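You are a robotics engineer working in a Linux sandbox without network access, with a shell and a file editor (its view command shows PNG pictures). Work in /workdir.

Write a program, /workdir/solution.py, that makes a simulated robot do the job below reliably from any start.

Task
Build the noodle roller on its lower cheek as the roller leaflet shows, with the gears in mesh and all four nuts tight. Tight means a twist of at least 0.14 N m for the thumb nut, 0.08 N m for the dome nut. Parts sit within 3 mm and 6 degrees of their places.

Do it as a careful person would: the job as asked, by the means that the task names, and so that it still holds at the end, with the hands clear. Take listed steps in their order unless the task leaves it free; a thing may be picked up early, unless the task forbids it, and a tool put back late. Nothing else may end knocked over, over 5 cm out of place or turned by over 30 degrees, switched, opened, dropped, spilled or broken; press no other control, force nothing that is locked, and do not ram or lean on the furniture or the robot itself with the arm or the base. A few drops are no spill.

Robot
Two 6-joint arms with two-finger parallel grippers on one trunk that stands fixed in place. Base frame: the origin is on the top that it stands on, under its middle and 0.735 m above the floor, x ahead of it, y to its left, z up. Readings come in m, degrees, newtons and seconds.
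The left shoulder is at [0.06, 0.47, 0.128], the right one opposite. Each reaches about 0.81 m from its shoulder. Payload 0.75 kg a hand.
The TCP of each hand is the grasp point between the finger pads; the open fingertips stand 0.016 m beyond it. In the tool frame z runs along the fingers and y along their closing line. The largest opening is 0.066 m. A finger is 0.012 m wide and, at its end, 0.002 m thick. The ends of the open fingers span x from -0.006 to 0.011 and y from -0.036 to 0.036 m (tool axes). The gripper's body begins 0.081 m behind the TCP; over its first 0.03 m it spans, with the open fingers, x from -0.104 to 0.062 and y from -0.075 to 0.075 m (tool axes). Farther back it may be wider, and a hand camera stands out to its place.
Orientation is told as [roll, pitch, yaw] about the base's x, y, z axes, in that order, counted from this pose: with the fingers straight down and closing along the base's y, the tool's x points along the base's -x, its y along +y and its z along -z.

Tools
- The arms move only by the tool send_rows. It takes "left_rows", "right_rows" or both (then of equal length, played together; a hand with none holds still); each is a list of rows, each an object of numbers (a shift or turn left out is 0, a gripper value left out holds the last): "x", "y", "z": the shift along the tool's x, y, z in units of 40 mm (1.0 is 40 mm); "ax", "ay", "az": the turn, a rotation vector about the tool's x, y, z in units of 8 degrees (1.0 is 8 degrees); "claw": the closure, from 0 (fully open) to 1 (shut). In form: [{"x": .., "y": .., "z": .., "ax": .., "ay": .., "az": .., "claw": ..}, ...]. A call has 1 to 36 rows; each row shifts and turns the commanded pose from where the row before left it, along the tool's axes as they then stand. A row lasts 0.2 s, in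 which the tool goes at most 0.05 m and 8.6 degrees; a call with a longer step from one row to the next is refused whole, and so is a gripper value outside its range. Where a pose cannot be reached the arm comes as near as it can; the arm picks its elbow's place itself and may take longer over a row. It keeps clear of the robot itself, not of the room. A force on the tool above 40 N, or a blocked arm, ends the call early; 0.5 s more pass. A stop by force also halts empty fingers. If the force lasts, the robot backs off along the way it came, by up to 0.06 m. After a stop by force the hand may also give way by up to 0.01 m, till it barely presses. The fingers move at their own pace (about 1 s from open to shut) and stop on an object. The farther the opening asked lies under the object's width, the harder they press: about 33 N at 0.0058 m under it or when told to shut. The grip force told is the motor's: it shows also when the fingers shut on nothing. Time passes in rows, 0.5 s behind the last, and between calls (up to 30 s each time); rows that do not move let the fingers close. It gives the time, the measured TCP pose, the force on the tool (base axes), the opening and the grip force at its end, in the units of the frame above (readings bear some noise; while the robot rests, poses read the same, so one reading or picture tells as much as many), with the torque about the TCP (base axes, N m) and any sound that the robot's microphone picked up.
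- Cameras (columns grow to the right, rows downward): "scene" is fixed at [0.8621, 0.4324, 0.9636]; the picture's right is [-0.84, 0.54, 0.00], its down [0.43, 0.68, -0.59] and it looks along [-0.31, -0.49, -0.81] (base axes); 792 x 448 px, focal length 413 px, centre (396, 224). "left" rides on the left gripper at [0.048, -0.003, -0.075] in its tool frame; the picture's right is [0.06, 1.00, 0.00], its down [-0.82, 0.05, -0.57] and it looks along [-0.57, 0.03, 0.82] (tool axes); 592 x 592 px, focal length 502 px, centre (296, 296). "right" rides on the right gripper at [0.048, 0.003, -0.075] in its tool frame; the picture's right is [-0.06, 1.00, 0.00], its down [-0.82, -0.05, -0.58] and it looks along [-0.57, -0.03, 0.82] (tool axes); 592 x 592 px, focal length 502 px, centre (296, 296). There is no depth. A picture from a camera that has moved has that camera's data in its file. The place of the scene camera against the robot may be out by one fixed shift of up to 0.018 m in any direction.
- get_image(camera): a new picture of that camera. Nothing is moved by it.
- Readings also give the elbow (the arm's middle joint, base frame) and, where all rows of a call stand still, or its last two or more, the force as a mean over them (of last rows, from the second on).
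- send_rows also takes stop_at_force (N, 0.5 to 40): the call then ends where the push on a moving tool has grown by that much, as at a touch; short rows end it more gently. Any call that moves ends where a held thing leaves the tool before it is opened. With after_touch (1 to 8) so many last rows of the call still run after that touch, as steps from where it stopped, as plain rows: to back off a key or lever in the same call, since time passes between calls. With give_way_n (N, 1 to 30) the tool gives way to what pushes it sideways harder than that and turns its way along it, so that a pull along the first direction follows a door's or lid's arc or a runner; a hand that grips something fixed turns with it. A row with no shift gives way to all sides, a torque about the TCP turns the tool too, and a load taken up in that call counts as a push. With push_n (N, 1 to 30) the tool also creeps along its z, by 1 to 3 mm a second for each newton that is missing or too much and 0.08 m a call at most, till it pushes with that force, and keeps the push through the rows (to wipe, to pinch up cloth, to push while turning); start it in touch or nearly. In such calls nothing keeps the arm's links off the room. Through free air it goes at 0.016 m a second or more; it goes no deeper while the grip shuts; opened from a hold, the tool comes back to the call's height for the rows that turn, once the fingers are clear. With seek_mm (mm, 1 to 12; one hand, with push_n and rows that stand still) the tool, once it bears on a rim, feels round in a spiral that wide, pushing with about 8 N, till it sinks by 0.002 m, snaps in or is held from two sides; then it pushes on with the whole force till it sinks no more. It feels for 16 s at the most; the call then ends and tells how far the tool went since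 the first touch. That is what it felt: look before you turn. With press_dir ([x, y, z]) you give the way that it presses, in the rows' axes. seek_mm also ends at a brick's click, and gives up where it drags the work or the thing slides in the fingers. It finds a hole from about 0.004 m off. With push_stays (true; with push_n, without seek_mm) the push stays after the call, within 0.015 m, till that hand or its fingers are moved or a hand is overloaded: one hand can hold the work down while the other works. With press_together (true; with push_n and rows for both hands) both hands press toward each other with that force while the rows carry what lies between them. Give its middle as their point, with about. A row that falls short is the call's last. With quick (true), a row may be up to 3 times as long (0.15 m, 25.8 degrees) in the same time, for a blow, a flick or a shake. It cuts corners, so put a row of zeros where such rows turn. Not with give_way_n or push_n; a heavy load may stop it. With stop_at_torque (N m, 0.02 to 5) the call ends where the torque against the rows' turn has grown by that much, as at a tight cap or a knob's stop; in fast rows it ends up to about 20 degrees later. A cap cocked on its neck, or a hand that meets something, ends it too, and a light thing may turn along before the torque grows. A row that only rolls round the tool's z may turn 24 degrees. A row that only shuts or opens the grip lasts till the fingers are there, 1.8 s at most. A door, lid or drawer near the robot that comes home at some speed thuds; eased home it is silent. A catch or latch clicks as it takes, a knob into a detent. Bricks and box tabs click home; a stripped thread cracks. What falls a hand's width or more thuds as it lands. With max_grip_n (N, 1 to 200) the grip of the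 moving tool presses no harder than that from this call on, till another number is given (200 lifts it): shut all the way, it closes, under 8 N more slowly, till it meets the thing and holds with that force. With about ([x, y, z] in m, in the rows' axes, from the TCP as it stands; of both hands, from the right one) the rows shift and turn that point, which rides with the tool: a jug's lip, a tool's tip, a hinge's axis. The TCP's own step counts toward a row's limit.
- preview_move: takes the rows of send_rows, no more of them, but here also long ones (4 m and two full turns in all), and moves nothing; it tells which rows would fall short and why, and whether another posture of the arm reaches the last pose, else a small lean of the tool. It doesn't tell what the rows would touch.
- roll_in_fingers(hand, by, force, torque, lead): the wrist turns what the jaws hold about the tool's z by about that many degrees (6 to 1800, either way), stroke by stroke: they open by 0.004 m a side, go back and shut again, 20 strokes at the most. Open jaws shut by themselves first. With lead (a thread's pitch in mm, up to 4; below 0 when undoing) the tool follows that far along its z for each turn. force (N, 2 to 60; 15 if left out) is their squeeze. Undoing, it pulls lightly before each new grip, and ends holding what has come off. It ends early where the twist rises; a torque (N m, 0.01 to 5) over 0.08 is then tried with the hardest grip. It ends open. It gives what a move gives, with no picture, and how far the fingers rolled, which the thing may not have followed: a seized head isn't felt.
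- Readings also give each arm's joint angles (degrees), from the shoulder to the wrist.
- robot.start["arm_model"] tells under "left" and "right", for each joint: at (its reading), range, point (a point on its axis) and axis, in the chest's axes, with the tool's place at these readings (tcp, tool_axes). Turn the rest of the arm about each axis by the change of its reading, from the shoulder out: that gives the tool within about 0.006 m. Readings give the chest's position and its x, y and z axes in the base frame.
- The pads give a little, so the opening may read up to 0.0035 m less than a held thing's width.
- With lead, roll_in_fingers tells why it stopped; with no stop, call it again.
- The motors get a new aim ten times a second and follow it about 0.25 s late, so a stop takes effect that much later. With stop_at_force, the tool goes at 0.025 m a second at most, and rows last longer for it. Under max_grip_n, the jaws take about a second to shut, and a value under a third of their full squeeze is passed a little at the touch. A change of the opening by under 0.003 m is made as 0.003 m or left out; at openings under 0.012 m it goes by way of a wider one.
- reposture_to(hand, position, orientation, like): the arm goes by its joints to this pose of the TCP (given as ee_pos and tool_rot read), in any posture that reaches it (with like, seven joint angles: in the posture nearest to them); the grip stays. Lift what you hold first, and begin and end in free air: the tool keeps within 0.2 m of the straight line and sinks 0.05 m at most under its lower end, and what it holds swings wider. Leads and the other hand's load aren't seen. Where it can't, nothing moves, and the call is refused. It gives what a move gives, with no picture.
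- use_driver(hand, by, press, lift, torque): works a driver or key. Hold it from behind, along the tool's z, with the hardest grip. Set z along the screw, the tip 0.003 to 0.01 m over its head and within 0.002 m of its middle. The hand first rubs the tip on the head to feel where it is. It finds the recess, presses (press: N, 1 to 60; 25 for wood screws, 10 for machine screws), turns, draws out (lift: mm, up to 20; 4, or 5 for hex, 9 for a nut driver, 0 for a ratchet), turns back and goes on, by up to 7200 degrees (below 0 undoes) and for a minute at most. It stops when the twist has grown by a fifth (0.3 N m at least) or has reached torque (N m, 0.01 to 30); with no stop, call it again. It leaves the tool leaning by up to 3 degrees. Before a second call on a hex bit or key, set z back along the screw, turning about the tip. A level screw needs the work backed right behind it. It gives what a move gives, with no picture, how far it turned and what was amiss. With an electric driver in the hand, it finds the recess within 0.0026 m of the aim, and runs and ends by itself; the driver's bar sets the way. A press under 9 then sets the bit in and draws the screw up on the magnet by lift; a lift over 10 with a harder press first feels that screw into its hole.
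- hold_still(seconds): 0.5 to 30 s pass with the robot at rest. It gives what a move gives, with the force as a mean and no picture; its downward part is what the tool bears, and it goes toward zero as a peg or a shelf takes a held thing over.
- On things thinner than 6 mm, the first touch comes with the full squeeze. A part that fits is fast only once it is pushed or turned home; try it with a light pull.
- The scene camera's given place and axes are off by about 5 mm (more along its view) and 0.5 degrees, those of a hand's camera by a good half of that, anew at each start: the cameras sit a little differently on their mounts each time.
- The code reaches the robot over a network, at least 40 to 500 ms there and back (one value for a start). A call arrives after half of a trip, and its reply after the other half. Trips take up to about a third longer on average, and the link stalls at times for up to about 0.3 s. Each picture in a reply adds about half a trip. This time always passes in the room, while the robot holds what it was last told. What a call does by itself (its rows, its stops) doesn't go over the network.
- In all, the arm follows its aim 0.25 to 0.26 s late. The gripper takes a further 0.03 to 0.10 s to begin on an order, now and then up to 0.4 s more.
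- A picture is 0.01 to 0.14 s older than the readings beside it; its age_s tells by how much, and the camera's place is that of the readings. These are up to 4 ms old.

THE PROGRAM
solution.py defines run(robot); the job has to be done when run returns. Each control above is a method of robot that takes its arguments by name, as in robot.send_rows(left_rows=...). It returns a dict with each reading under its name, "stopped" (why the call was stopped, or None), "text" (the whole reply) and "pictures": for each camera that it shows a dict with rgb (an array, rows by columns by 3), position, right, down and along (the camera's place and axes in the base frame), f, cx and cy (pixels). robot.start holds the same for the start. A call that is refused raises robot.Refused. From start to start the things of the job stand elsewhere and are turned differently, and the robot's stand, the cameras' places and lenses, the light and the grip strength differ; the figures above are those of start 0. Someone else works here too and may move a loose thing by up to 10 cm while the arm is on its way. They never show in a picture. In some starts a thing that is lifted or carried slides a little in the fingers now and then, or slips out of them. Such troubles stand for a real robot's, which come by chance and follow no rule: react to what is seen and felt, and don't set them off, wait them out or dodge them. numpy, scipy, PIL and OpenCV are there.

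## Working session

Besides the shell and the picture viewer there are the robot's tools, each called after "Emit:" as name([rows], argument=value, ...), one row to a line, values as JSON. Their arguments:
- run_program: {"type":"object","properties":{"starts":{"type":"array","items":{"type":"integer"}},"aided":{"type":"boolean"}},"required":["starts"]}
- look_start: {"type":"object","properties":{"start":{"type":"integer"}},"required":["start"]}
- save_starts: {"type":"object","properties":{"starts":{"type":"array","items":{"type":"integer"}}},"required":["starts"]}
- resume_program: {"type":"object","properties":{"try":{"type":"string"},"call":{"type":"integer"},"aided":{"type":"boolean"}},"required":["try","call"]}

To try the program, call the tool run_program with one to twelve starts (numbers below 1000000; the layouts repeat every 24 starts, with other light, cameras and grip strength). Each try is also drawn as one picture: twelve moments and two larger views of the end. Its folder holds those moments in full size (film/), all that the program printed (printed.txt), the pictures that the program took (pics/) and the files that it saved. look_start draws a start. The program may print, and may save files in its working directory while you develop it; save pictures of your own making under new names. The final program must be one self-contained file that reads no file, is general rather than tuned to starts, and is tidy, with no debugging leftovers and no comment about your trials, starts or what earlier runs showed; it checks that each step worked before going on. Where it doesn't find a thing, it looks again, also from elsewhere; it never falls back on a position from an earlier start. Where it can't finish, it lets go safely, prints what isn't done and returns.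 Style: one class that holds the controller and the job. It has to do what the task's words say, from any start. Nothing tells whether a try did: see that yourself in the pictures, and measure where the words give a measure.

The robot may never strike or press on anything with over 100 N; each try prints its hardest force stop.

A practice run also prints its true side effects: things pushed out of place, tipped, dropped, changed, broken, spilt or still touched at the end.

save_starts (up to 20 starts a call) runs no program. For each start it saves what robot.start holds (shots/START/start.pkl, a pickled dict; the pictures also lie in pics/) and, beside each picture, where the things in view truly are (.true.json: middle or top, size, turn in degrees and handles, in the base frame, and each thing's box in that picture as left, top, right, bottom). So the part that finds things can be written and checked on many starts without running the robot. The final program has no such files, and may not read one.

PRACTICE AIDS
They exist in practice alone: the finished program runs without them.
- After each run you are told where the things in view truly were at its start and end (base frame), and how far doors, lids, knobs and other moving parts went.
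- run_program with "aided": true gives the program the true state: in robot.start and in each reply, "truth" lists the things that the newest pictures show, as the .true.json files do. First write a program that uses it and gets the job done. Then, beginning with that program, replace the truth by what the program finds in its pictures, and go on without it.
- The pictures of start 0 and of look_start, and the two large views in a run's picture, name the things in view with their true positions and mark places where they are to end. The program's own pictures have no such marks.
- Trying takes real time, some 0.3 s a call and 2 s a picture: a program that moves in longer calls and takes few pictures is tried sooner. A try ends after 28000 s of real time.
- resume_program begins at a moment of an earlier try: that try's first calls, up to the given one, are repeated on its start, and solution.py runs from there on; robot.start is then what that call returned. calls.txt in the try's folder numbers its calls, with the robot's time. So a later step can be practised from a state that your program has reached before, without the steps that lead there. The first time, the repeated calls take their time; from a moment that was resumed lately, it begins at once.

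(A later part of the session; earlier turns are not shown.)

```bash
cd /workdir && cat src/g_handling.py
```

```text
    # ------------------------------------------------------------ handling parts

    def refit(self, part, pose, views, spread, pivot=None):
        pivot = shift(*placed(pose, part.shape.middle)) if pivot is None else pivot
        pose, share = track(part.shape, pose, views, pivot, spread, self.solids(part), part.least_share + 0.25)
        return true_phase(pose, views, self.solids(part)) if part.kind == "gear" else pose, share

    def play(self, arm, part):
        """The freedom of a part between a hand's fingers, just let go by them, or on its thread."""
        ahead, axis = unit(np.cross(self.tool(arm)[:3, 1], part.pose[:3, 2])), part.pose[:3, 2]
        pivot = frame(np.c_[ahead, np.cross(axis, ahead), axis], placed(part.pose, part.site.centre))
        yaw = 4 if part.shape.period else 0.01
        if part.home is not None:
            return pivot, [0.8, 0.8, yaw, 0.5, 0.5, 2]
        return pivot, [0.5, 2, yaw, 2, 0.4, 1.5] if part.holder else [1.5, 1.5, yaw, 0.9, 0.9, 3]

    def check_grip(self, arm, *views):
        """Sees how the part lies in the fingers; tells whether it is seen there."""
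        part, tool = arm.held, self.tool(arm)
        part.pose = tool @ part.grip
        pivot, spread = self.play(arm, part)
        seen, share = self.refit(part, part.pose, views, spread, pivot)
        LOG('grip', part.kind, DIFF(pivot, seen, part.pose), '%.2f' % share, arm.width)
        part.pose, part.grip = seen, inverse(tool) @ seen
        return share > part.least_share

    def pick(self, plan):
        arm, part = plan.arm, plan.part
        self.make_way(arm, part.pose @ plan.tool)
        self.open_for(arm, part.pose @ plan.tool, plan.site.width)
        self.travel(arm, self.solve(arm, shift(z=LIFT) @ part.pose @ plan.tool))
        self.glide(arm, shift(z=LIFT - 8 * MM) @ part.pose @ plan.tool)
        yaw = 3 if part.shape.period or 5 < tilt_of(part.pose) < 175 else 0.01
        seen, share = self.refit(part, part.pose, [self.snapshot(arm)], [0.01, 0.01, yaw, 2, 2, 0.1])
        LOG('pick', part.kind, plan.arm.hand, 'L%d' % ((180 - tilt_of(plan.tool)) * np.sign(plan.tool[2, 0])), 'c%d' % plan.cost, 'stage' if plan.goal is not None else '', (seen - part.pose)[:3, 3] * 1e3, '%.2f' % share)
        if share < part.least_share - 0.08 or gap(seen, part.pose)[1] > 20:
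            raise Trouble(f"the {part.kind} is not where it was")
        part.pose, part.site, part.turn = seen, plan.site, plan.turn
        self.grasp(arm, part, plan.tool)
        tool = self.tool(arm)
        self.glide(arm, shift(z=LIFT) @ tool, 5 * MM)
        if (self.tool(arm) - tool)[2, 3] < LIFT / 4:
            self.glide(arm, tool, push=0)
            self.release(arm)
            raise Trouble(f"the {part.kind} is stuck")
        if not self.check_grip(arm, self.snapshot(arm)):
            raise Trouble(f"the {part.kind} is not seen in the fingers")

    def grasp(self, arm, part, tool):
        """Comes down to a tool pose given in the part's frame, and shuts the fingers there."""
        self.glide(arm, shift(z=3 * MM) @ part.pose @ tool)
        self.settle(arm, shift(z=0.7 * MM) @ part.pose @ tool)
        self.jaws(arm, 0)
        if not -3.2 * MM < arm.width - part.site.width < 2 * MM:
            raise Trouble(f"the fingers missed the {part.kind}")
        off = placed(inverse(self.tool(arm)) @ part.pose, part.site.centre) - placed(inverse(tool), part.site.centre)
        part.grip = shift(*off * (1, 0, 1)) @ inverse(tool)
        arm.held, part.holder = part, arm

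    def release(self, arm):
        """Lets go of the part and rises from it."""
        part = arm.held
        self.glide(arm, self.tool(arm), push=0)
        part.pose = self.tool(arm) @ part.grip
        self.jaws(arm, part.site.width + JAW_PLAY)
        arm.held = part.holder = None
        self.glide(arm, shift(z=LIFT) @ self.tool(arm))

    def require_room(self, arm, tool):
        if not self.fits_in(arm, self.solve(arm, tool)):
            raise Trouble(f"the {arm.held.kind} has shifted too far in the fingers")

    def rack(self, arm, goal):
        """Stands the held roller in its hole of the rack."""
        roller = arm.held
        for aside in ASIDES:
            hole = shift(*self.play(arm, roller)[0][:3, 0] * aside) @ goal
            self.settle(arm, shift(z=17 * MM) @ hole @ inverse(roller.grip), roller.grip[:3, 3])
            if self.sink(arm, hole, 10 * MM, 2):
                self.sink(arm, hole, 1.5 * MM, 8)
                return
        raise Trouble(f"the {roller.kind} does not enter its rack")

    def set_down(self, arm, goal):
        """Puts the held part down on the bench and sees how it has come to rest."""
        part, tool = arm.held, goal @ inverse(arm.held.grip)
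        self.require_room(arm, tool)
        self.make_way(arm, tool)
        self.travel(arm, self.solve(arm, shift(z=LIFT) @ tool))
        self.check_grip(arm, self.snapshot(arm))
        if "roller" in part.kind and tilt_of(goal) < 1:
            self.rack(arm, goal)
        else:
            lowest = [placed(pose, part.shape.points)[:, 2].min() for pose in (goal, tool @ part.grip)]
            tool = shift(z=lowest[0] - lowest[1]) @ tool
            self.glide(arm, shift(z=4 * MM) @ tool)
            self.glide(arm, tool, 2 * MM, push=1.5)
        self.release(arm)
        self.refind(part)

    def put_aside(self, arm):
        """Sets the held part down wherever its present grip allows."""
        part = arm.held
        turns = spin("z", np.arange(0, 360, 360 if part.shape.period == 360 else 15))
        goals = np.vstack([place.pose @ turns for place in self.resting_places(part)])
        stance = self.stance(arm, goals @ inverse(part.grip), part.site.width + JAW_PLAY, self.solids(), LIFT)
        stance.cost += REGRIP_COST * 2 * (tilt_of(goals) > 45) + np.abs(stance.joints - self.joints(arm))[:, 5] / 50
        _, index = self.easiest(stance)
        if index is None:
            raise Trouble(f"there is no place to put the {part.kind} down")
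        self.set_down(arm, goals[index])

    # ------------------------------------------------------------ assembling

    def fitted(self, kind=None):
        return [part for part in self.parts if part.home is not None and kind in (None, part.kind)]

    def locate_assembly(self, views, members):
        """Follows the assembly, which may have slid in its nest or ridden up on a peg of it."""
        framework = [member for member in members if member.kind in FRAMEWORK]
        others = self.solids(*framework) + [solid for arm in self.arms.values() if arm.held
                                            for solid in solids_at(self.tool(arm) @ arm.held.grip, arm.held.shape.solids)]
        pose, share = track(joined(framework), self.assembly, views, self.assembly @ shift(*ASSEMBLY_MIDDLE),
                            [1, 1, 3, 3, 3, 1], others, 0.55, gain=0.22)
        LOG(quiet=(share < .55 or tilt_of(pose) > 1) and LOG('ASSEMBLY', '%.2f' % share, DIFF(shift(*ASSEMBLY_MIDDLE), pose, np.eye(4))))
        level = shift(*placed(pose, ASSEMBLY_MIDDLE)[:2]) @ spin("z", yaw_of(pose)) @ shift(*-ASSEMBLY_MIDDLE[:2])
        self.assembly = level if tilt_of(pose) < 1.5 else pose
        for member in members:
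            member.pose = self.assembly @ member.home
        return share

    def inspect(self, arm, part):
        """Fits the assembly and a part at it to the pictures of both hands.

        All ends up as this arm sees it; the other camera gets a motion of its own. Returns the share seen of the part.
        """
        views = [self.snapshot(arm), self.snapshot(self.other(arm))]
        members = [member for member in self.fitted() if member is not part]
        self.locate_assembly(views, members)
        if part.holder:
            self.check_grip(arm, *views)
            if part.mate.kind == "bush":
                self.check_bush(part, views)
        else:
            (pivot, spread), goal = self.play(arm, part), self.seat_pose(part)
            guesses = part.pose, shift(z=(part.pose - goal)[2, 3] * (part.kind in THREADS)) @ goal
            part.pose, _ = max((self.refit(part, guess, views, spread, pivot) for guess in guesses), key=lambda fit: fit[1])
        middle = self.assembly @ shift(*ASSEMBLY_MIDDLE)
        freedoms = [self.play(arm, part), (middle, [0.3, 0.3, 1, 1.5, 1.5, 0.7]), (middle, [0.3, 0.3, 0.3, 1, 1, 1])]
        views[1].movers, movers = [2], [[0]]
        LOG(quiet=(P0 := part.pose, V0 := views[1].pose))
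        for member in members:
            turning = member.kind in TURNING
            movers.append([1])
            if turning or member is part.mate:
                movers[-1] = [len(freedoms), 1]
                freedoms.append((member.pose, [0.25, 0.25, 5 if turning else 0.01, 0.2, 0.2, 0.1]))
        for sharpness, reaches in ((1, (6, 5, 4, 3)), (4, (4, 3, 2, 2))):
            close = closeups(views, placed(part.pose, part.shape.middle), 0.2, sharpness)
            bodies = [(body.shape, body.pose, numbers) for body, numbers in zip([part] + members, movers)]
            motions = fit_bodies(bodies, freedoms, close, reaches, self.solids(part, *members))
            for body, numbers in zip([part] + members, movers):
                body.pose = moved(body.pose, motions, numbers)
            self.assembly = motions[1] @ self.assembly
            for view in views + close:
                view.pose = inverse(moved(np.eye(4), motions, view.movers)) @ view.pose
        for member in members:
            member.home = member.home @ spin("z", yaw_of(inverse(self.assembly @ member.home) @ member.pose))
        if part.holder:
            part.grip = inverse(self.tool(arm)) @ part.pose
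        share = agreement(part.shape, part.pose, close, self.solids(part))
        LOG('see', DIFF(freedoms[0][0], part.pose, P0), '%.2f' % share, 'A', DIFF(middle, self.assembly, np.eye(4)), 'O', DIFF(middle, views[1].pose, V0)[3:], 'M', (part.mate.pose @ inverse(self.assembly @ part.mate.home) @ part.pose - part.pose)[:2, 3] * 1e3)
        return share

    def check_bush(self, roller, views):
        """Opens the step of the bush under a held roller again if that bush is no longer in its hole."""
        bush = roller.mate
        others = self.solids(bush) + solids_at(roller.pose, roller.shape.solids)
        _, share = track(bush.shape, bush.pose, views, bush.pose, [0.3, 0.3, 0.01, 1, 1, 0.5], others, 0.35, gain=0.25)
        if share < 0.35:
            bush.home = None
            self.in_work.append(bush)
            raise Trouble("a bush has left the lower cheek")

    @staticmethod
    def seat_pose(part):
        """Where the part is to end, going by how its mate stands now."""
        pose = part.mate.pose @ inverse(part.mate.home) @ part.seat.pose @ part.turn
        return pose @ spin("z", wrapped(yaw_of(part.mate.pose) - yaw_of(pose), 90) if part.kind in KEYED else 0)

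    def height(self, arm, goal):
        return (self.tool(arm) @ arm.held.grip - goal)[2, 3]

    def lower(self, arm, goal, stride, push=0, sway=0):
        """Takes the held part a stride down toward its goal, swaying it round with the wrist; returns its height."""
        tool, point, height = goal @ inverse(arm.held.grip), arm.held.grip[:3, 3], self.height(arm, goal)
        count = 13 if sway else 2 + int(stride / (6 * MM))
        heights = np.linspace(height, max(height - stride, -MM), count + 1)[1:]
        path = np.array(self.line(arm, shift(z=heights) @ tool, point))
        phase = np.arange(count) * 2 * np.pi / 5
        circle_round = np.c_[np.cos(phase), np.sin(phase)] * sway * np.sqrt(np.sin(np.linspace(0.3, np.pi, count)).clip(0))[:, None]
        path[:, 3:5] += circle_round @ np.linalg.pinv(jacobian(arm, path[0], point)[3:5, 3:5]).T
        self.follow(arm, path, push=push)
        LOG(' low %.0f %d %.1f' % (stride * 1e3, push, sway * 1e3), (self.tool(arm) @ arm.held.grip - goal)[:3, 3] * 1e3)
        return self.height(arm, goal)

    def trim(self, arm):
        """Turns the goal of a round part a little if its grip has come out so that the arm would be cramped there."""
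        part, turns = arm.held, np.arange(-12, 13, 3)
        if not part.shape.period or "roller" in part.kind:
            tools = self.seat_pose(part) @ spin("z", turns) @ inverse(part.grip)
            stance = self.stance(arm, tools, part.site.width + JAW_PLAY, self.solids(), part.seat.depth + HOVER)
            stance.cost += 1.5 * np.sqrt(np.abs(turns))
            _, index = self.easiest(stance)
            LOG(quiet=index != 4 and LOG('trim', index is not None and turns[index], stance.crowding.get(4), _))
            if index is not None:
                part.turn = part.turn @ spin("z", turns[index])

    def hover(self, arm, depth, aside):
        """Brings the held part to just over this height above its seat, looking until both stay as they were seen.

        The part is taken to lie so far aside in the direction in which the hand's camera sees it least well.
        """
        part = arm.held
        for _ in range(4):
            tool = self.seat_pose(part) @ inverse(part.grip)
            self.glide(arm, shift(z=depth + 9 * MM) @ tool, point=part.grip[:3, 3])
            if self.inspect(arm, part) < part.least_share - 0.05:
                raise Trouble(f"the {part.kind} is not seen in the fingers")
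            self.trim(arm)
            distance, angle = gap(tool, self.seat_pose(part) @ inverse(part.grip))
            if distance < 3 * MM and angle < 3:
                break
        part.grip = inverse(self.tool(arm)) @ shift(*self.play(arm, part)[0][:3, 0] * aside) @ part.pose
        tool = self.seat_pose(part) @ inverse(part.grip)
        self.require_room(arm, tool)
        self.settle(arm, shift(z=depth + 3 * MM) @ tool, part.grip[:3, 3])

    def sink(self, arm, goal, until, hardest):
        """Lowers the part to a height, pushing harder and swaying where it sticks; tells whether it got there."""
        part, height, push = arm.held, self.height(arm, goal), 0
        while height > until and push <= hardest:
            stride = 30 * MM if part.kind == "sleeve" and height < part.seat.depth - 10 * MM else 8 * MM
            before, height = height, self.lower(arm, goal, *((2 * MM, push, 1.3 * MM) if push else (stride,)))
            push = 0 if before - height > (2 * MM if push else 0.6 * stride) else 2 * push or 2
        return height <= until

    def enter(self, arm, depth):
        """Takes the held part a little way into or onto what it meets at this height above its seat."""
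        for aside in ASIDES:
            self.hover(arm, depth, aside)
            if self.sink(arm, self.seat_pose(arm.held), depth - 3 * MM, 4):
                return
        raise Trouble(f"the {arm.held.kind} does not enter")

    def mesh(self, arm):
        """Turns the second gear, and its roller with it, until its teeth drop between those of the first."""
        gear, (first,) = arm.held, self.fitted("gear")
        if not self.sink(arm, self.seat_pose(gear), 19 * MM, 16):
            return
        for trial in (0, 0, 4, -4, 8, -8):
            self.inspect(arm, gear)
            phase = yaw_of(first.home) + yaw_of(inverse(self.assembly) @ gear.pose)
            turn = spin("z", yaw_of(inverse(self.seat_pose(gear)) @ gear.pose) + wrapped(15 - phase, 30) + trial)
            LOG('mesh', phase, yaw_of(turn))
            gear.mate.home, gear.mate.pose = gear.mate.home @ turn, gear.mate.pose @ turn
            self.glide(arm, shift(z=13 * MM) @ self.seat_pose(gear) @ inverse(gear.grip), point=gear.grip[:3, 3], push=0)
            if self.sink(arm, self.seat_pose(gear), 7 * MM, 4):
                return

    def book(self, part, doubt=0.0):
        """Counts a part as fitted if it stands in its seat, or a nut at the start of its thread; tells whether it does."""
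        off = (part.pose - self.seat_pose(part))[:3, 3]
        LOG('seated', part.kind, off * 1e3, 'yaw %.1f' % yaw_of(inverse(self.seat_pose(part)) @ part.pose))
        if norm(off[:2]) < 2 * MM + doubt and off[2] < part.seat.spare + doubt:
            turn = spin("z", yaw_of(inverse(self.assembly @ part.seat.pose) @ part.pose))
            part.home = shift(z=off[2] * (part.kind in THREADS)) @ part.seat.pose @ turn
        return part.home is not None

    def insert(self, arm):
        """Puts the held part into its seat; a nut goes as far as the start of its thread."""
        part = arm.held
        self.trim(arm)
        way = shift(z=np.linspace(part.seat.depth + HOVER, 0, 4)) @ self.seat_pose(part) @ inverse(part.grip)
        self.make_way(arm, *way)
        self.travel(arm, self.solve(arm, way[0]))
        self.enter(arm, part.seat.depth)
        if part.kind == "upper cheek":
            self.enter(arm, ROD_ENDS)
        if part.kind == "gear" and self.fitted("gear"):
            self.mesh(arm)
        for hardest in (8, 16, 16):
            if not arm.held:
                self.grasp(arm, part, inverse(part.grip))
            self.sink(arm, self.seat_pose(part), part.seat.spare, hardest)
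            self.release(arm)
            if self.inspect(arm, part) < 0.35 or norm((part.pose - self.seat_pose(part))[:2, 3]) > 3 * MM:
                break
            if self.book(part):
                return
        raise Trouble(f"the {part.kind} does not go home")

    def find_on_mate(self, part):
        """Sees whether a part that got away over its seat has slid onto its mate."""
        goal = self.seat_pose(part)
        if norm((part.pose - goal)[:2, 3]) > 0.015:
            return False
        views = self.look_round(placed(goal, part.shape.middle), part.shape.radius)
        spread = [2, 2, 4 if part.shape.period else 0.01, 1, 1, 3]
        guesses = shift(z=np.arange(0, min(part.seat.depth, 0.03), 0.008)) @ goal
        pose, share = max((self.refit(part, guess, views, spread) for guess in guesses), key=lambda fit: fit[1])
        off = (pose - goal)[:3, 3]
        LOG('on mate', part.kind, off * 1e3, '%.2f' % share)
        if share < part.least_share + 0.1 or norm(off[:2]) > 4 * MM or off[2] < -3 * MM:
            return False
        part.pose = pose
        self.book(part, doubt=MM)
        return True
```

```bash
cd /workdir && grep -n -E 'TROUBLE|DONE|Error|ASSEMBLY|CHECK' runs/026_start90/log.txt | cut -c1-200 | head -40; cat dev/lg; ls runs/026_start90
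```

```text
15:[91 156s] CHECK bush
25:[120 233s] CHECK bush
36:[149 292s] CHECK short roller
45:[175 346s] CHECK long roller
60:[212 427s] CHECK sleeve
72:[238 478s] CHECK sleeve
86:[267 537s] CHECK sleeve
99:[298 599s] CHECK upper cheek
104:[327 670s] CHECK upper cheek
119:[361 733s] CHECK bush
131:[390 781s] CHECK bush
145:[417 831s] CHECK thumb nut
154:[441 882s] CHECK screw
213:[517 1098s] CHECK thumb nut
221:[540 1140s] CHECK screw
231:[560 1186s] ASSEMBLY 0.67 [-0.21 -4.44 -3.74 -2.59 -0.22  3.04]
242:[573 1228s] ASSEMBLY 0.72 [-0.11 -4.32 -3.13 -3.53  0.55  3.11]
256:[587 1276s] ASSEMBLY 0.69 [-0.18 -4.34 -3.   -3.86  0.39  3.17]
263:[595 1299s] ASSEMBLY 0.58 [-0.12 -4.35 -3.08 -3.63  0.69  3.  ]
272:[605 1328s] ASSEMBLY 0.69 [-0.55 -4.67 -7.85  2.1  -1.78  2.8 ]
278:[618 1360s] ASSEMBLY 0.71 [-0.43 -4.72 -8.22  2.35 -1.96  2.9 ]
285:[628 1377s] ASSEMBLY 0.77 [-0.42 -4.7  -9.61  1.09 -1.31  2.94]
288:[628 1377s] CHECK thumb nut
291:[646 1416s] ASSEMBLY 0.80 [-0.34 -4.71 -9.54  1.09 -1.27  3.25]
295:[654 1429s] ASSEMBLY 0.86 [-0.31 -4.67 -9.37  1.47 -1.16  2.96]
298:[654 1429s] CHECK screw
300:[660 1446s] ASSEMBLY 0.84 [-0.51 -4.71 -9.41  0.94 -1.6   2.75]
314:[679 1501s] ASSEMBLY 0.83 [-0.58 -4.71 -8.7   2.25 -1.45  2.87]
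324:[693 1538s] ASSEMBLY 0.85 [-0.55 -4.7  -8.46  2.36 -1.21  2.86]
330:[700 1554s] ASSEMBLY 0.80 [-0.54 -4.66 -8.2   2.8  -1.11  2.85]
342:[712 1596s] ASSEMBLY 0.82 [-0.52 -4.71 -7.53  3.53 -1.02  2.88]
352:[727 1617s] ASSEMBLY 0.78 [-0.43 -4.79 -7.58  3.26 -1.06  2.81]
355:[727 1617s] CHECK gear
358:[740 1647s] ASSEMBLY 0.85 [-0.51 -4.8  -7.43  3.31 -0.84  3.07]
363:[748 1660s] ASSEMBLY 0.85 [-0.52 -4.79 -7.45  3.28 -0.87  3.09]
366:[748 1660s] CHECK gear
369:[761 1687s] ASSEMBLY 0.85 [-0.53 -4.78 -7.44  3.34 -0.78  3.16]
375:[769 1703s] ASSEMBLY 0.66 [-0.55 -4.86 -7.32  2.94 -0.35  3.48]
381:[777 1716s] ASSEMBLY 0.88 [-0.55 -4.75 -7.43  3.28 -0.77  3.15]
387:[785 1728s] ASSEMBLY 0.75 [-0.57 -4.76 -7.42  3.32 -0.9   3.04]
#!/bin/bash
sed -E 's/ +/ /g; s/\[ /[/g; s/ \]/]/g; s/(\] [01]\.[0-9][0-9]) /\1_/; s/([0-9]\.[0-9])[0-9]([] ,])/\1\2/g; s/-0\.0?([] ])/0\1/g; s/\b0\.0?([] ])/0\1/g; s/\b0\./\./g; s/^\[([0-9]+) ([0-9]+)s\]/\1/' /workdir/runs/$1/log.txt | grep -vE "CHECK|detect" | cut -c1-${2:-150}
calls.pk
calls.txt
film
film.png
log.txt
printed.txt
solution.py
state_1021.pk
state_120.pk
state_149.pk
state_175.pk
state_212.pk
state_238.pk
state_267.pk
state_298.pk
state_327.pk
state_361.pk
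state_390.pk
state_417.pk
state_441.pk
state_517.pk
state_540.pk
state_628.pk
state_654.pk
state_727.pk
state_748.pk
state_785.pk
state_813.pk
state_835.pk
state_861.pk
state_91.pk
v
```

```bash
cd /workdir && sed -n 213,288p runs/026_start90/log.txt | sed -E 's/ +/ /g' | cut -c1-190; cat dev/tw.py
```

```text
[517 1098s] CHECK thumb nut
[523 1113s] pick thumb nut left L21 c3 [ 0.07 0.11 -0.01] 0.55
[528 1120s] grip thumb nut [-0. -0.03 0. -0.32 0.04 -0.2 ] 0.77 0.0254
[532 1127s] grip thumb nut [ 0.05 0.9 -0. -0.06 0.04 -0.01] 0.68 0.0254
[532 1127s] see [ 0.02 0.39 -0. -0.03 0. -0.3 ] 0.70 A [-0.3 -0.19 -0.33 0.3 0.28 0.13] O [-0.2 -0.64 0.1 ] M [ 0.27 -0.1 ]
[535 1135s] low 8 0 0.0 [ 0.24 -0.32 8.1 ]
[540 1140s] see [ 0.24 0.09 -0. 0.01 -0. -0.29] 0.70 A [-0.41 -0.2 -0.18 0.67 0.38 0.23] O [ 0.29 -0.74 0.22] M [ 0.16 -0.1 ]
[540 1140s] seated thumb nut [-0.18 -0.72 8.05] yaw -0.4
[540 1140s] CHECK screw
[540 1140s] screw left 10 c24
[544 1153s] see [-0.21 -0.08 0. 0.45 0.08 -0.65] 0.64 A [-0.13 -0.18 -0.49 1.11 0.04 -0.38] O [ 0.67 -1.1 -0.39] M [ 0.13 -0.08]
[544 1153s] height [-0.4 -0.47 8.05] was 8.1
[549 1165s] stroke -47 47 bite 13.0 q3 35 rise 1.0
[550 1170s] roll T62 w25.4 5.1 [-3.22 -4.01 -3.46]
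[553 1172s] see [-0.19 0.09 0. 0.23 -0.05 -0.36] 0.56 A [-0.06 -0.15 -0.12 -0.1 1.4 -1.82] O [ 0.36 -0.74 -1.77] M [-0. -0.]
[553 1172s] height [-0.5 0.05 8.64] was 7.7
[556 1180s] stroke -47 47 bite 13.0 q3 36 rise -0.2
[557 1185s] roll T264 w25.1 7.1 [-6.46 -1.38 -3.02]
[560 1186s] ASSEMBLY 0.67 [-0.21 -4.44 -3.74 -2.59 -0.22 3.04]
[560 1186s] see [ 0.14 -0.06 -0. 0.16 -0.01 -0.24] 0.60 A [-0.32 -4.52 -3.94 -2.46 -0.49 2.65] O [ 0.05 -0.64 -0.08] M [-0. -0.]
[560 1186s] height [-0.35 -0.2 7.87] was 8.3
[563 1198s] stroke -47 47 bite 13.0 q3 35 rise -1.2
[564 1202s] roll T127 w25.9 6.7 [-0.58 0.14 -1.68]
[565 1205s] roll T147 w25.9 7.1 [-1.79 -0.14 -2.14]
[566 1210s] roll T175 w25.9 8.4 [-1.94 0.44 0.48]
[567 1214s] roll T155 w26.2 6.7 [-2.07 -0.28 1. ]
[568 1218s] roll T156 w25.9 8.7 [-2.09 -0.99 -0.39]
[569 1221s] roll T127 w26.2 7.6 [-2.27 -0.82 1.6 ]
[570 1226s] roll T109 w26.2 7.5 [-2.88 -0.8 5.16]
[573 1228s] ASSEMBLY 0.72 [-0.11 -4.32 -3.13 -3.53 0.55 3.11]
[573 1228s] see [ 0.02 -0.21 -0. 0.1 -0.03 -0.14] 0.63 A [-0.31 -4.47 -3.21 -3.05 0.26 2.69] O [ 0.33 -0.51 -0.14] M [-0.08 0.04]
[573 1228s] height [ 0.19 -0.51 5.46] was 5.6
[574 1234s] stroke -47 47 bite 10.0 q3 36 rise -0.7
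[575 1238s] roll T113 w25.9 8.5 [-0.66 0.55 -2.05]
[576 1242s] roll T117 w26.2 7.0 [-0.86 -0.14 -1.5 ]
[577 1246s] roll T154 w26.2 7.6 [-1.14 -0.55 1.61]
[578 1250s] roll T139 w26.2 7.4 [-1.01 -0.23 1.04]
[579 1254s] roll T129 w26.2 7.6 [-0.89 0.44 -0.85]
[580 1258s] roll T123 w26.2 8.0 [-0.85 -0.3 -0.7 ]
[581 1262s] roll T125 w26.2 8.0 [-1.32 -0.33 1.99]
[582 1266s] roll T124 w26.2 8.7 [-1.17 -0.27 0.23]
[583 1270s] roll T123 w25.9 7.2 [-1.24 -0.21 3.83]
[584 1274s] roll T164 w25.9 8.4 [-1.21 -0.26 1.44]
[587 1276s] ASSEMBLY 0.69 [-0.18 -4.34 -3. -3.86 0.39 3.17]
[587 1276s] see [ 0.06 -0.1 -0. 0.24 -0.11 -0.42] 0.59 A [-0.43 -4.18 -3.33 -3.34 -0.1 2.68] O [ 0.16 -1.05 -0.04] M [ 0. -0.]
[587 1276s] height [-0.24 -0.31 2.21] was 2.3
[589 1284s] stroke -47 47 bite 8.5 q3 37 rise -0.3
[590 1289s] roll T156 w26.2 8.8 [-0.93 0.48 1.07]
[591 1293s] roll T152 w25.9 7.6 [-1.71 -0.16 4.55]
[592 1297s] roll T149 w26.2 6.9 [-1.38 0.02 2.66]
[595 1299s] ASSEMBLY 0.58 [-0.12 -4.35 -3.08 -3.63 0.69 3. ]
[595 1299s] see [-0.01 -0.04 0. -0.08 0.01 0.13] 0.56 A [-0.24 -4.65 -2.66 -3.56 1.07 2.53] O [-0.05 0.16 -0.19] M [-0. 0.]
[595 1299s] height [ 0.85 -0.77 3.89] was 1.3
[596 1304s] stroke -47 47 bite 10.0 q3 38 rise 1.4
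[597 1309s] roll T106 w26.2 8.5 [-0.01 0.89 -2.55]
[598 1313s] roll T164 w26.2 8.8 [ 0.36 0.17 -1.27]
[599 1317s] roll T140 w25.9 9.2 [-0.24 0.9 -0.8 ]
[600 1321s] roll T165 w26.7 5.3 [ 0.3 -0.14 -0.55]
[601 1325s] !! send_rows ['stopped in row 10 (left hand): the held thing left the tool; the commanded pose is now the measured one']
[605 1328s] ASSEMBLY 0.69 [-0.55 -4.67 -7.85 2.1 -1.78 2.8 ]
[605 1328s] see [-0.21 -0.24 0. 0.77 0.09 -1.01] 0.64 A [-0.57 -4.75 -7.78 2.33 -2.28 1.83] O [ 0.18 -0.42 -1.03] M [-0. 0.]
[605 1328s] height [ 0. -0.53 0.09] was 2.6
[613 1350s] stroke -47 47 bite 8.5 q3 30 rise 1.4
[614 1354s] roll T152 w27.0 6.8 [ 0.07 0. -1.86]
[615 1359s] roll T100 w26.5 5.9 [-0.04 -0.89 1.29]
[618 1360s] ASSEMBLY 0.71 [-0.43 -4.72 -8.22 2.35 -1.96 2.9 ]
[618 1360s] see [-0.21 -0.12 0. 0.4 -0.02 -0.65] 0.58 A [-0.52 -4.67 -8.49 2.67 -2.36 2.18] O [ 0.31 -0.47 -0.66] M [0. 0.]
[618 1360s] height [-0.6 -0.53 0.25] was 0.0
[620 1368s] stroke -18 18 bite 10.0 q3 26 rise 1.2
[622 1371s] twist 165 - 100 w25.7 [ 0.34 -0.1 -0.09]
[623 1372s] twist 340 - 100 w25.4 [0.25 0.89 0.01]
[624 1374s] twist 411 - 100 w25.7 [0.5 1.27 0.02]
[628 1377s] ASSEMBLY 0.77 [-0.42 -4.7 -9.61 1.09 -1.31 2.94]
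[628 1377s] see [-0.08 -0.07 0. 0.26 0.02 -0.55] 0.67 A [-0.6 -4.66 -9.62 1.5 -1.82 2.49] O [ 0.46 -0.54 -0.39] M [-0. 0.]
[628 1377s] height [-0.21 -0.47 0.07] was 0.3
[628 1377s] CHECK thumb nut
# tw.py RUN a b : per call tool yaw, tip, width, grip, torque, force
exec(open('/workdir/dev/lib.py').read())
run,a,b=sys.argv[1],int(sys.argv[2]),int(sys.argv[3])
job=state(run);L=calls('/workdir/runs/'+run);off=int(os.environ.get('OFF',0));p0=None
for n in range(a,b+1):
    name,k,o=L[n-off]
    if name=='get_image': continue
    job.read(o);h=k.get('hand') or ('left' if 'left_rows' in k else 'right');arm=job.arms[h];T=job.tool(arm)
    print(n,h[0],'r%d'%len(k.get(h+'_rows',[])),'yaw %.1f'%heading(T[:3,1]),'tip',(placed(T,FINGERTIP*(0,0,1))*1e3).round(1),'w%.1f'%(arm.width*1e3),'g%.0f'%o[h+'_grip_force'],'T%d'%(job.wrist_torque(arm)*1e3),'F',(arm.base[:3,:3]@o[h+'_ft_force']).round(0),'t%.0f'%o['clock'])
```

```bash
cd /workdir && grep -n -A75 'def over_nut' src/f_planning.py | head -130; grep -n -B1 -A6 -E '^THREADS|^FIXTURES|^PEGS|^NEST' src/b_shapes.py | head -60
```

```text
152:    def over_nut(self, nut, attitude, height, bite):
153-        """The tool pose whose axis goes through a nut at this height, with the fingertips a bite past its top."""
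154-        middle = placed(self.seat_pose(nut), (0, 0, height + THREADS[nut.kind].top - 4.5 * MM))
155-        return shift(*middle) @ attitude @ shift(z=bite + 4.5 * MM * attitude[..., 2, 2] - FINGERTIP[2])
156-
157-    def stroke(self, nut, stance, height, solids, firm=False):
158-        """The best stroke for a nut at this height: a tool pose, and the angles between which it can turn clockwise.
159-
160-        A light stroke rolls the wrist; a firm one swings the whole hand round the nut's own axis.
161-        """
162-        def leeway(angles):
163-            swung = about(self.seat_pose(nut)[:3, 3], spin("z", -angles)) @ tool
164-            tools, reached = swung if firm else tool @ spin("z", angles), 0
165-            for angle, joints, slope in zip(angles, self.solve(arm, tools), np.abs(tools[:, 2, 1])):
166-                if (slope > min(0.3, (2 * bite - 7 * MM) / width) or self.margin(arm, joints) < 0
167-                        or self.room(arm, joints + SAG, solids, width + JAW_PLAY, caution=0.5) < 0):
168-                    break
169-                reached = angle
170-            return reached
171-
172-        arm, width = stance.arm, THREADS[nut.kind].width
173-        turns, best = np.linspace(0, 24 if firm else 47, 9), Record(worth=0, length=0)
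174-        for bite in BITES:
175-            if best.length < 2 * turns[-1]:
176-                tool = self.over_nut(nut, stance.attitude, height, bite) @ shift(-(2.5 if firm else 1.5) * MM)
177-                first, last = leeway(-turns), leeway(turns)
178-                worth = (last - first) * (bite + 10 * MM)
179-                if worth > best.worth:
180-                    best = Record(worth=worth, tool=tool, first=first, last=last, length=last - first)
181-        return best
182-
183-    def upright_attitudes(self, nut):
184-        """For each arm and several directions, the least lean at which it reaches the nut; the least come first."""
185-        found, leans = [], np.arange(0, 50)
186-        for arm, swing in product(self.arms.values(), (0, -15, 15, -30, 30, -50, 50)):
187-            attitudes = leaning(heading(nut.pose[:3, 3] - placed(arm.base, arm.shoulder)) + swing, leans)
188-            tools = self.over_nut(nut, attitudes, 0, 8 * MM) @ spin("z", 180)
189-            elbow = self.solve(arm, tools)[:, 2] - max(arm.offsets[2], 0)
190-            raised = self.solve(arm, shift(z=8 * MM) @ tools @ shift(z=-HOVER))
191-            for index in np.flatnonzero((elbow > np.where(leans < 10, 55, 34)) & (self.margin(arm, raised) > 0))[:1]:
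192-                found.append((leans[index] + abs(swing) / 50, arm, attitudes[index]))
193-        return sorted(found, key=lambda entry: entry[0])
194-
195-    def knob_hold(self, arm, more_solids):
196-        """A hand's best grip on the crank's knob; its cost is infinite if there is none."""
197-        (crank,) = self.fitted("crank")
198-        holds = self.stance(arm, crank.pose @ KNOB.tools, KNOB.width + JAW_PLAY, self.solids() + more_solids, LIFT)
199-        cost, index = self.easiest(holds)
200-        return Record(cost=cost, arm=arm, tool=KNOB.tools[index or 0], joints=holds.joints[index or 0])
201-
202-    def nut_stance(self, nut, bound=np.inf):
203-        """How a hand best stands over a nut, and for the dome nut how the other one holds the crank meanwhile."""
204-        best = Record(cost=bound, arm=None)
205-        for cost, arm, attitude in self.upright_attitudes(nut):
206-            solids, hold = self.solids(nut), None
207-            if nut.kind == "dome nut" and cost + 11 < best.cost:
208-                tool = self.over_nut(nut, attitude, 0, 8 * MM)
209-                rolling = solids_at(tool, ROLLING_HAND) + self.body(arm, self.solve(arm, tool))[-1:]
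210-                hold = self.knob_hold(self.other(arm), rolling)
211-                cost += hold.cost
212-                solids += self.body(hold.arm, hold.joints, KNOB.width + JAW_PLAY)
213-            for roll in (180, 0, 135, 225, 90, 270, 45, 315):
214-                stance = Record(arm=arm, attitude=attitude @ spin("z", roll), hold=hold, rise=MM, twists=[],
215-                                drags=[WRIST_DRAG] * 3, cost=cost + 4 * abs(np.sin(np.radians(roll))))
216-                if stance.cost + 11 < best.cost and abs(stance.attitude[2, 1]) < 0.15:
217-                    light, firm = (self.stroke(nut, stance, 0, solids, firm).worth for firm in (False, True))
218-                    stance.cost += 20 / light + 2 / firm + self.misgiving(stance.attitude) if light * firm else np.inf
219-                    best = min(best, stance, key=lambda option: option.cost)
220-        return best
221-
222-    def handier_crank(self, nut, bound):
223-        """How far from its place the crank should stand to bring the dome nut's cost under the bound; or None."""
224-        (crank,), best = self.fitted("crank"), None
225-        standing = crank.pose
226-        for aside in (0, 40, -40):
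227-            crank.pose = standing @ spin("z", yaw_of(crank.seat.pose) + aside - yaw_of(crank.home))
142-BOARD = block((-80, -380, 0), (250, 380, 12))
143:FIXTURES = [BOARD, block((40, -312, 12), (80, -188, 28)), drum(4, 12, 29, 169, 275),
144-            block((160, 323, 12), (180, 335, 24)), block((10, 182, 12), (50, 198, 26)),
145-            block((10, 332, 12), (50, 348, 26)), block((101, 235, 12), (115, 295, 26)),
146-            *[drum(4, 12, 34, -35, y) for y in (-190, -250, -310)],
147-            *[drum(5.5, 12, 24, x, side * y) for x, y in ((91.5, 30), (-30, 50), (0, 88)) for side in (-1, 1)]]
148-KIT_PLACES = [("lower cheek", (0, 0, 12)), ("upper cheek", (30, 265, 26)), ("long roller", (60, -210, 14.3)),
149-              ("short roller", (60, -290, 14.3)), ("sleeve", (-35, -190, 12)), ("sleeve", (-35, -250, 12)),
--
191-
192:THREADS = {"thumb nut": Record(pitch=1.25 * MM, top=15 * MM, width=27 * MM, twist=0.14),
193-           "dome nut": Record(pitch=1.0 * MM, top=11.4 * MM, width=21.6 * MM, twist=0.08)}
194-BITES = np.array([13, 10, 8.5, 7, 5.5]) * MM
195-KNOB = GRIP_SITES["crank"][1]
196-FRAMEWORK = ("lower cheek", "rod", "sleeve", "upper cheek")
197-KEYED = ("gear", "crank")
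198-TURNING = KEYED + ("short roller", "long roller")
```

```bash
cd /workdir && export OMP_NUM_THREADS=1 && timeout 300 python3 dev/tw.py 026_start90 540 572 | head -40; ls runs/026_start90/v | grep jpg | tr '\n' ' ' | cut -c1-1500; cat dev/zp.py; cat dev/zoom.py
```

```text
541 l r1 yaw -170.5 tip [  1.3  66.3 171. ] w33.5 g0 T-87 F [-10.  11.  -5.] t1147
542 l r24 yaw 37.3 tip [ -0.4  67.9 162.6] w33.5 g0 T37 F [-9. 12. -5.] t1153
545 l r1 yaw 37.3 tip [  0.3  67.  161.8] w44.6 g0 T111 F [ 5. -6.  3.] t1158
546 l r4 yaw 37.2 tip [ -0.8  66.1 162.6] w44.6 g0 T-50 F [-9. 13. -5.] t1160
547 l r4 yaw 37.4 tip [  0.2  66.7 162.9] w44.6 g0 T-85 F [-9. 13. -6.] t1162
548 l r5 yaw 37.3 tip [  2.4  61.5 136.7] w44.6 g0 T-69 F [-9. 12. -5.] t1164
549 l r4 yaw 37.4 tip [  4.2  61.8 136.5] w44.6 g0 T-67 F [-9. 12. -4.] t1165
550 l r12 yaw -8.5 tip [  0.3  57.6 134.4] w25.4 g5 T62 F [ 0. -2. -1.] t1170
551 l r4 yaw 51.9 tip [  0.9  60.9 134.4] w34.0 g0 T-73 F [-1.  1. -3.] t1172
554 l r6 yaw 37.3 tip [  2.1  62.6 137.5] w34.0 g0 T58 F [-5.  7. -1.] t1177
555 l r4 yaw 37.2 tip [  0.1  61.3 137.8] w34.0 g0 T17 F [-10.  12.  -5.] t1179
556 l r4 yaw 37.6 tip [  2.4  63.6 137.6] w34.0 g0 T-123 F [-10.  12.  -4.] t1180
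557 l r12 yaw -8.8 tip [ -5.   61.7 134. ] w25.1 g7 T264 F [-1. -1. -2.] t1185
558 l r4 yaw 52.1 tip [  2.4  62.2 135.4] w34.0 g0 T-101 F [  9. -12.   5.] t1186
561 l r6 yaw 37.7 tip [  1.4  63.5 140.6] w34.0 g0 T31 F [-9. 12. -5.] t1194
562 l r4 yaw 37.5 tip [ -0.3  62.3 140.9] w34.0 g0 T24 F [-10.  13.  -3.] t1196
563 l r4 yaw 37.3 tip [  0.2  62.3 140.6] w34.0 g0 T26 F [-10.  13.  -4.] t1198
564 l r12 yaw -8.0 tip [ -0.7  62.5 137.7] w25.9 g7 T127 F [-1. -0. -1.] t1202
565 l r10 yaw -8.3 tip [ -2.   62.2 137.2] w25.9 g7 T147 F [-5.  7. -1.] t1205
566 l r10 yaw -8.9 tip [ -2.1  62.8 139.9] w25.9 g8 T175 F [-4.  4. -3.] t1210
567 l r10 yaw -8.4 tip [ -2.3  62.  140.4] w26.2 g7 T155 F [-2.  0. -0.] t1214
568 l r10 yaw -8.7 tip [ -2.2  61.3 139. ] w25.9 g9 T156 F [  9. -14.   6.] t1218
569 l r10 yaw -8.4 tip [ -2.4  61.4 141. ] w26.2 g8 T127 F [  7. -11.   7.] t1221
570 l r10 yaw -8.5 tip [ -3.   61.4 144.6] w26.2 g8 T109 F [-8.  9.  1.] t1226
571 l r4 yaw 52.1 tip [ -1.9  61.9 146.8] w34.0 g0 T-121 F [-10.  12.  -4.] t1228
0008.jpg 0011.jpg 0014.jpg 0017.jpg 0020.jpg 0023.jpg 0026.jpg 0029.jpg 0032.jpg 0035.jpg 0038.jpg 0041.jpg 0044.jpg 0047.jpg 0051.jpg 0054.jpg 0057.jpg 0060.jpg 0063.jpg 0066.jpg 0069.jpg 0072.jpg 0075.jpg 0078.jpg 0081.jpg 0084.jpg 0087.jpg 0090.jpg 0096.jpg 0102.jpg 0105.jpg 0106.jpg 0119.jpg 0120.jpg 0126.jpg 0134.jpg 0137.jpg 0138.jpg 0148.jpg 0149.jpg 0155.jpg 0163.jpg 0166.jpg 0167.jpg 0174.jpg 0175.jpg 0180.jpg 0188.jpg 0191.jpg 0192.jpg 0202.jpg 0203.jpg 0211.jpg 0212.jpg 0217.jpg 0223.jpg 0226.jpg 0227.jpg 0237.jpg 0238.jpg 0242.jpg 0247.jpg 0251.jpg 0252.jpg 0266.jpg 0267.jpg 0273.jpg 0281.jpg 0284.jpg 0285.jpg 0297.jpg 0298.jpg 0304.jpg 0310.jpg 0313.jpg 0321.jpg 0324.jpg 0327.jpg 0332.jpg 0337.jpg 0340.jpg 0341.jpg 0346.jpg 0347.jpg 0360.jpg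 0361.jpg 0367.jpg 0373.jpg 0376.jpg 0377.jpg 0389.jpg 0390.jpg 0394.jpg 0400.jpg 0403.jpg 0404.jpg 0416.jpg 0417.jpg 0423.jpg 0428.jpg 0432.jpg 0433.jpg 0440.jpg 0441.jpg 0446.jpg 0447.jpg 0464.jpg 0465.jpg 0479.jpg 0480.jpg 0489.jpg 0490.jpg 0498.jpg 0499.jpg 0506.jpg 0507.jpg 0516.jpg 0517.jpg 0523.jpg 0528.jpg 0531.jpg 0532.jpg 0539.jpg 0540.jpg 0543.jpg 0544.jpg 0552.jpg 0553.jpg 0559.jpg 0560.jpg 0572.jpg 0573.jpg 0586.jpg 0587.jpg 0594.jpg 0595.jpg 0604.jpg 0605.jpg 0617.jpg 0618.jpg 0627.jpg 0628.jpg 0634.jpg 0641.jpg 0645.jpg 0646.jpg 0653.jpg 0654.jpg 0659.jpg 0660.jpg 0678.jpg 0679.jpg 0692.jpg 0693.jpg 0699.jpg 0700.jpg 0711.jpg 0712.jpg 0726.jpg 0727.jpg 0731.jpg 0736.jpg 0739.jpg 0740.jpg 0747.jpg 0748.jpg 0752.j
# zp.py RUN x,y,z(mm) radius(mm) cols n... : raw crops round a point (RUN:n switches the run)
exec(open('/workdir/dev/lib.py').read())
run=sys.argv[1];p=np.array(list(map(float,sys.argv[2].split(','))))*MM;r=float(sys.argv[3])*MM
S=int(os.environ.get('S',240));ims=[]
for n in sys.argv[5:]:
    if ':' in n: run,n=n.split(':')
    ims.append(label(crop(loadview(f'/workdir/runs/{run}/v/{int(n):04d}'),p,r,S,gamma=.8),n))
mont(ims,int(sys.argv[4]))
# zoom.py RUN kind radius_mm cols n n ... : crops round the part in work (n = RUN:n allowed, suffix r = raw)
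exec(open('/workdir/dev/lib.py').read())
run,kind,r=sys.argv[1],sys.argv[2],float(sys.argv[3])*MM;ims=[]
for n in sys.argv[5:]:
    if '=' in n: kind,r=n.split('=');r=float(r)*MM;continue
    if ':' in n: run,n=n.split(':')
    v=loadview(f'/workdir/runs/{run}/v/{int(n.rstrip("r")):04d}');a=v.arm;T=a.base@forward(a,v.told+a.offsets)
    def pose(p):
        if p['held'] and norm((T@p['grip']-p['pose'])[:3,3])<(.1 if a.width>.06 else 9): return T@p['grip']
        return p['pose']
    P=[(p['kind'],pose(p)) for p in v.parts];S=[s for k,p in P for s in solids_at(p,SHAPES[k].solids)]
    W=[pose(p) for p in v.parts if p['kind']==kind and 'grip' in p and p['home'] is None] or [p for k,p in P if k==kind]
    w=min(W,key=lambda p:norm((p-T)[:3,3]));c=placed(w,SHAPES[kind].middle)
    size=int(os.environ.get('S',300));R=r*v.focal/norm(c-v.pose[:3,3]);im=crop(v,c,r,size,gamma=.7)
    if not n.endswith('r'):
        for k,p in P: dots(im,outline_in(v,SHAPES[k].edges,p,S).pixels,(0,255,0),size/2/R,project(v,c)-R,10)
    ims.append(label(im,n))
mont(ims,int(sys.argv[4]))
```

```bash
cd /workdir && grep -n -E 'CHECK screw' runs/026_start87/log.txt | tail -1; awk 'NR>=1' runs/026_start87/log.txt | grep -E '^\[(9[0-9][0-9]) ' | sed -E 's/ +/ /g' | cut -c1-170 | head -40; export OMP_NUM_THREADS=1; timeout 300 python3 dev/tw.py 026_start87 944 956
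```

```text
462:[924 1774s] CHECK screw
[901 1735s] see [-0.23 -0.4 0.09 -0.02 0. -0.47] 0.66 A [ 0.13 -0.1 0.61 0.63 -0.35 -0.4 ] O [-0.17 -0.11 -0.39] M [-0.12 -0.16]
[901 1735s] seated crank [0.61 0.17 0.69] yaw -1.8
[901 1735s] CHECK dome nut
[905 1747s] pick dome nut left L30 c3 [-0.09 0.35 0. ] 0.78
[911 1753s] grip dome nut [-0. -0.05 -0. 0.31 0.02 -0.86] 0.82 0.0208
[915 1759s] grip dome nut [-0.01 1.2 -0. -0.09 -0.17 1.08] 0.66 0.0208
[915 1759s] see [-0.01 0.54 -0. -0.04 0.1 -0.59] 0.72 A [ 0.1 -0.04 0.49 0.28 -0.07 -0.4 ] O [-0.36 0.35 -0.55] M [ 0.18 -0.04]
[918 1765s] low 8 0 0.0 [ 1.9 -1.99 8.79]
[919 1769s] low 2 2 1.3 [ 0.41 -0.42 5.71]
[924 1774s] see [ 0.08 0.25 -0. 0.04 0.04 -0.28] 0.76 A [ 0.06 -0.01 0.47 0.11 -0.07 -0.13] O [-0.58 0.32 -0.33] M [-0.02 0.09]
[924 1774s] seated dome nut [ 0.37 -0.14 5.7 ] yaw -0.3
[924 1774s] CHECK screw
[924 1774s] aside None 30.66342910766119
[924 1774s] screw right 10 c30
[928 1807s] see [ 0.02 0.07 0. -0.22 -0.03 -0.01] 0.67 A [-0.06 -0.07 0.36 0.39 -0.04 0.22] O [-0.33 0.31 0.15] M [-0.05 0.18]
[928 1807s] height [ 0.47 -0.11 5.26] was 5.7
[939 1821s] see [-0.04 -0.41 -0. -0.22 -0.01 0.6 ] 0.69 A [-0.02 -0.2 0.56 0.38 0.46 0.05] O [-0.26 0.48 0.56] M [-0.11 -0.04]
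[939 1821s] height [ 0.45 -0.11 5.84] was 5.3
[950 1838s] stroke -47 47 bite 10.0 q3 38 rise 1.0
[951 1842s] roll T70 w21.0 8.0 [ 2.39 -0.55 2.99]
[952 1845s] !! send_rows ['heard: thud']
[952 1845s] roll T91 w17.0 0.0 [ 1.54 -1.06 1.62]
[955 1848s] see [-0.36 -0.09 -0. 0.21 0.25 0.37] 0.34 A [ 0.05 -0.03 0.5 0.34 0.13 -0.23] O [-0.37 0.35 0.28] M [-0.2 0.1]
[955 1848s] height [ -0.76 -0.03 -11.5 ] was 5.6
[959 1856s] stroke -47 47 bite 8.5 q3 37 rise 2.2
[960 1859s] roll T84 w17.6 0.1 [ 2.18 -2.02 0.82]
[963 1860s] see [-0.15 0.1 0. -0.27 0.03 0.43] 0.37 A [ 0. 0.2 0.44 0.33 0.3 -0.16] O [-0.34 0.32 0.23] M [ 0.37 -0.12]
[963 1860s] height [ -0.64 -0.63 -11.33] was 0.0
[969 1872s] stroke 0 24 bite 7.0 q3 34 rise 2.4
[972 1875s] stroke -47 47 bite 8.5 q3 38 rise 2.4
[973 1879s] roll T80 w19.6 0.2 [ 0.38 -0.44 -1.46]
[974 1882s] roll T66 w17.2 0.0 [ 0.94 -1.53 -0.58]
[977 1884s] see [-0.3 -0.14 0. -0.09 0.05 0.25] 0.31 A [-0.01 0. 0.2 0.5 0.3 -0.14] O [-0.21 0.28 0.23] M [ 0.11 -0.12]
[977 1884s] height [ -0.63 -0.03 -11.71] was 0.0
[979 1889s] stroke 0 24 bite 7.0 q3 35 rise 1.9
[983 1894s] stroke -47 47 bite 8.5 q3 38 rise 1.9
[984 1897s] roll T69 w19.6 0.1 [ 1.59 -0.68 0.4 ]
[985 1901s] roll T80 w19.6 0.1 [ 1.09 -0.97 -1.02]
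[988 1902s] see [-0.34 -0.32 0. -0.18 0.15 0.54] 0.30 A [ 0.01 -0.07 0.63 0.66 -0.14 -0.04] O [-0.49 0.08 0.34] M [ 0.63 -0.22]
[988 1902s] height [ -1.27 0.02 -11.81] was 0.0
944 r r4 yaw -170.8 tip [  1.2  13.1 187.1] w40.0 g0 T72 F [-11. -12.  -8.] t1830
945 r r4 yaw -170.9 tip [  0.3  12.5 187.5] w40.0 g0 T104 F [-12. -12.  -6.] t1831
946 r r4 yaw -170.9 tip [  0.6  13.6 186.7] w40.0 g0 T113 F [-12. -13.  -6.] t1832
947 r r5 yaw -170.7 tip [ -0.4  16.4 168.6] w40.0 g0 T99 F [-11. -12.  -5.] t1834
948 r r4 yaw -170.8 tip [ -0.6  17.  170. ] w40.0 g0 T95 F [-12. -13.  -6.] t1835
949 r r4 yaw -170.9 tip [  0.2  16.2 167.7] w40.0 g0 T113 F [-12. -12.  -5.] t1837
950 r r4 yaw -170.7 tip [ -1.   17.  168.9] w40.0 g0 T98 F [-12. -12.  -6.] t1838
951 r r12 yaw 143.4 tip [  1.9  16.9 172.6] w21.0 g8 T70 F [10.  9.  9.] t1842
952 r r10 yaw 143.4 tip [  1.   16.3 171.2] w17.0 g0 T91 F [-11. -11.  -5.] t1845
953 r r4 yaw -156.3 tip [  2.2  17.5 171.4] w29.0 g0 T-107 F [7. 8. 5.] t1848
956 r r6 yaw -171.2 tip [  1.7  15.7 165.8] w29.0 g0 T92 F [-11. -12.  -5.] t1851
```

```bash
cd /workdir && export OMP_NUM_THREADS=1 && ls runs/026_start87/v | grep -E '^09[2-6].*jpg' | tr '\n' ' '; S=380 timeout 300 python3 dev/zp.py 026_start87 0,14,175 32 3 923 924 927 938 939 954 955 962 963; cp tmp/a.jpg tmp/b.jpg; S=380 timeout 300 python3 dev/zp.py 026_start90 0,64,142 35 3 543 552 559 544 553 560
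```

```text
0923.jpg 0924.jpg 0927.jpg 0928.jpg 0938.jpg 0939.jpg 0954.jpg 0955.jpg 0962.jpg 0963.jpg 
```

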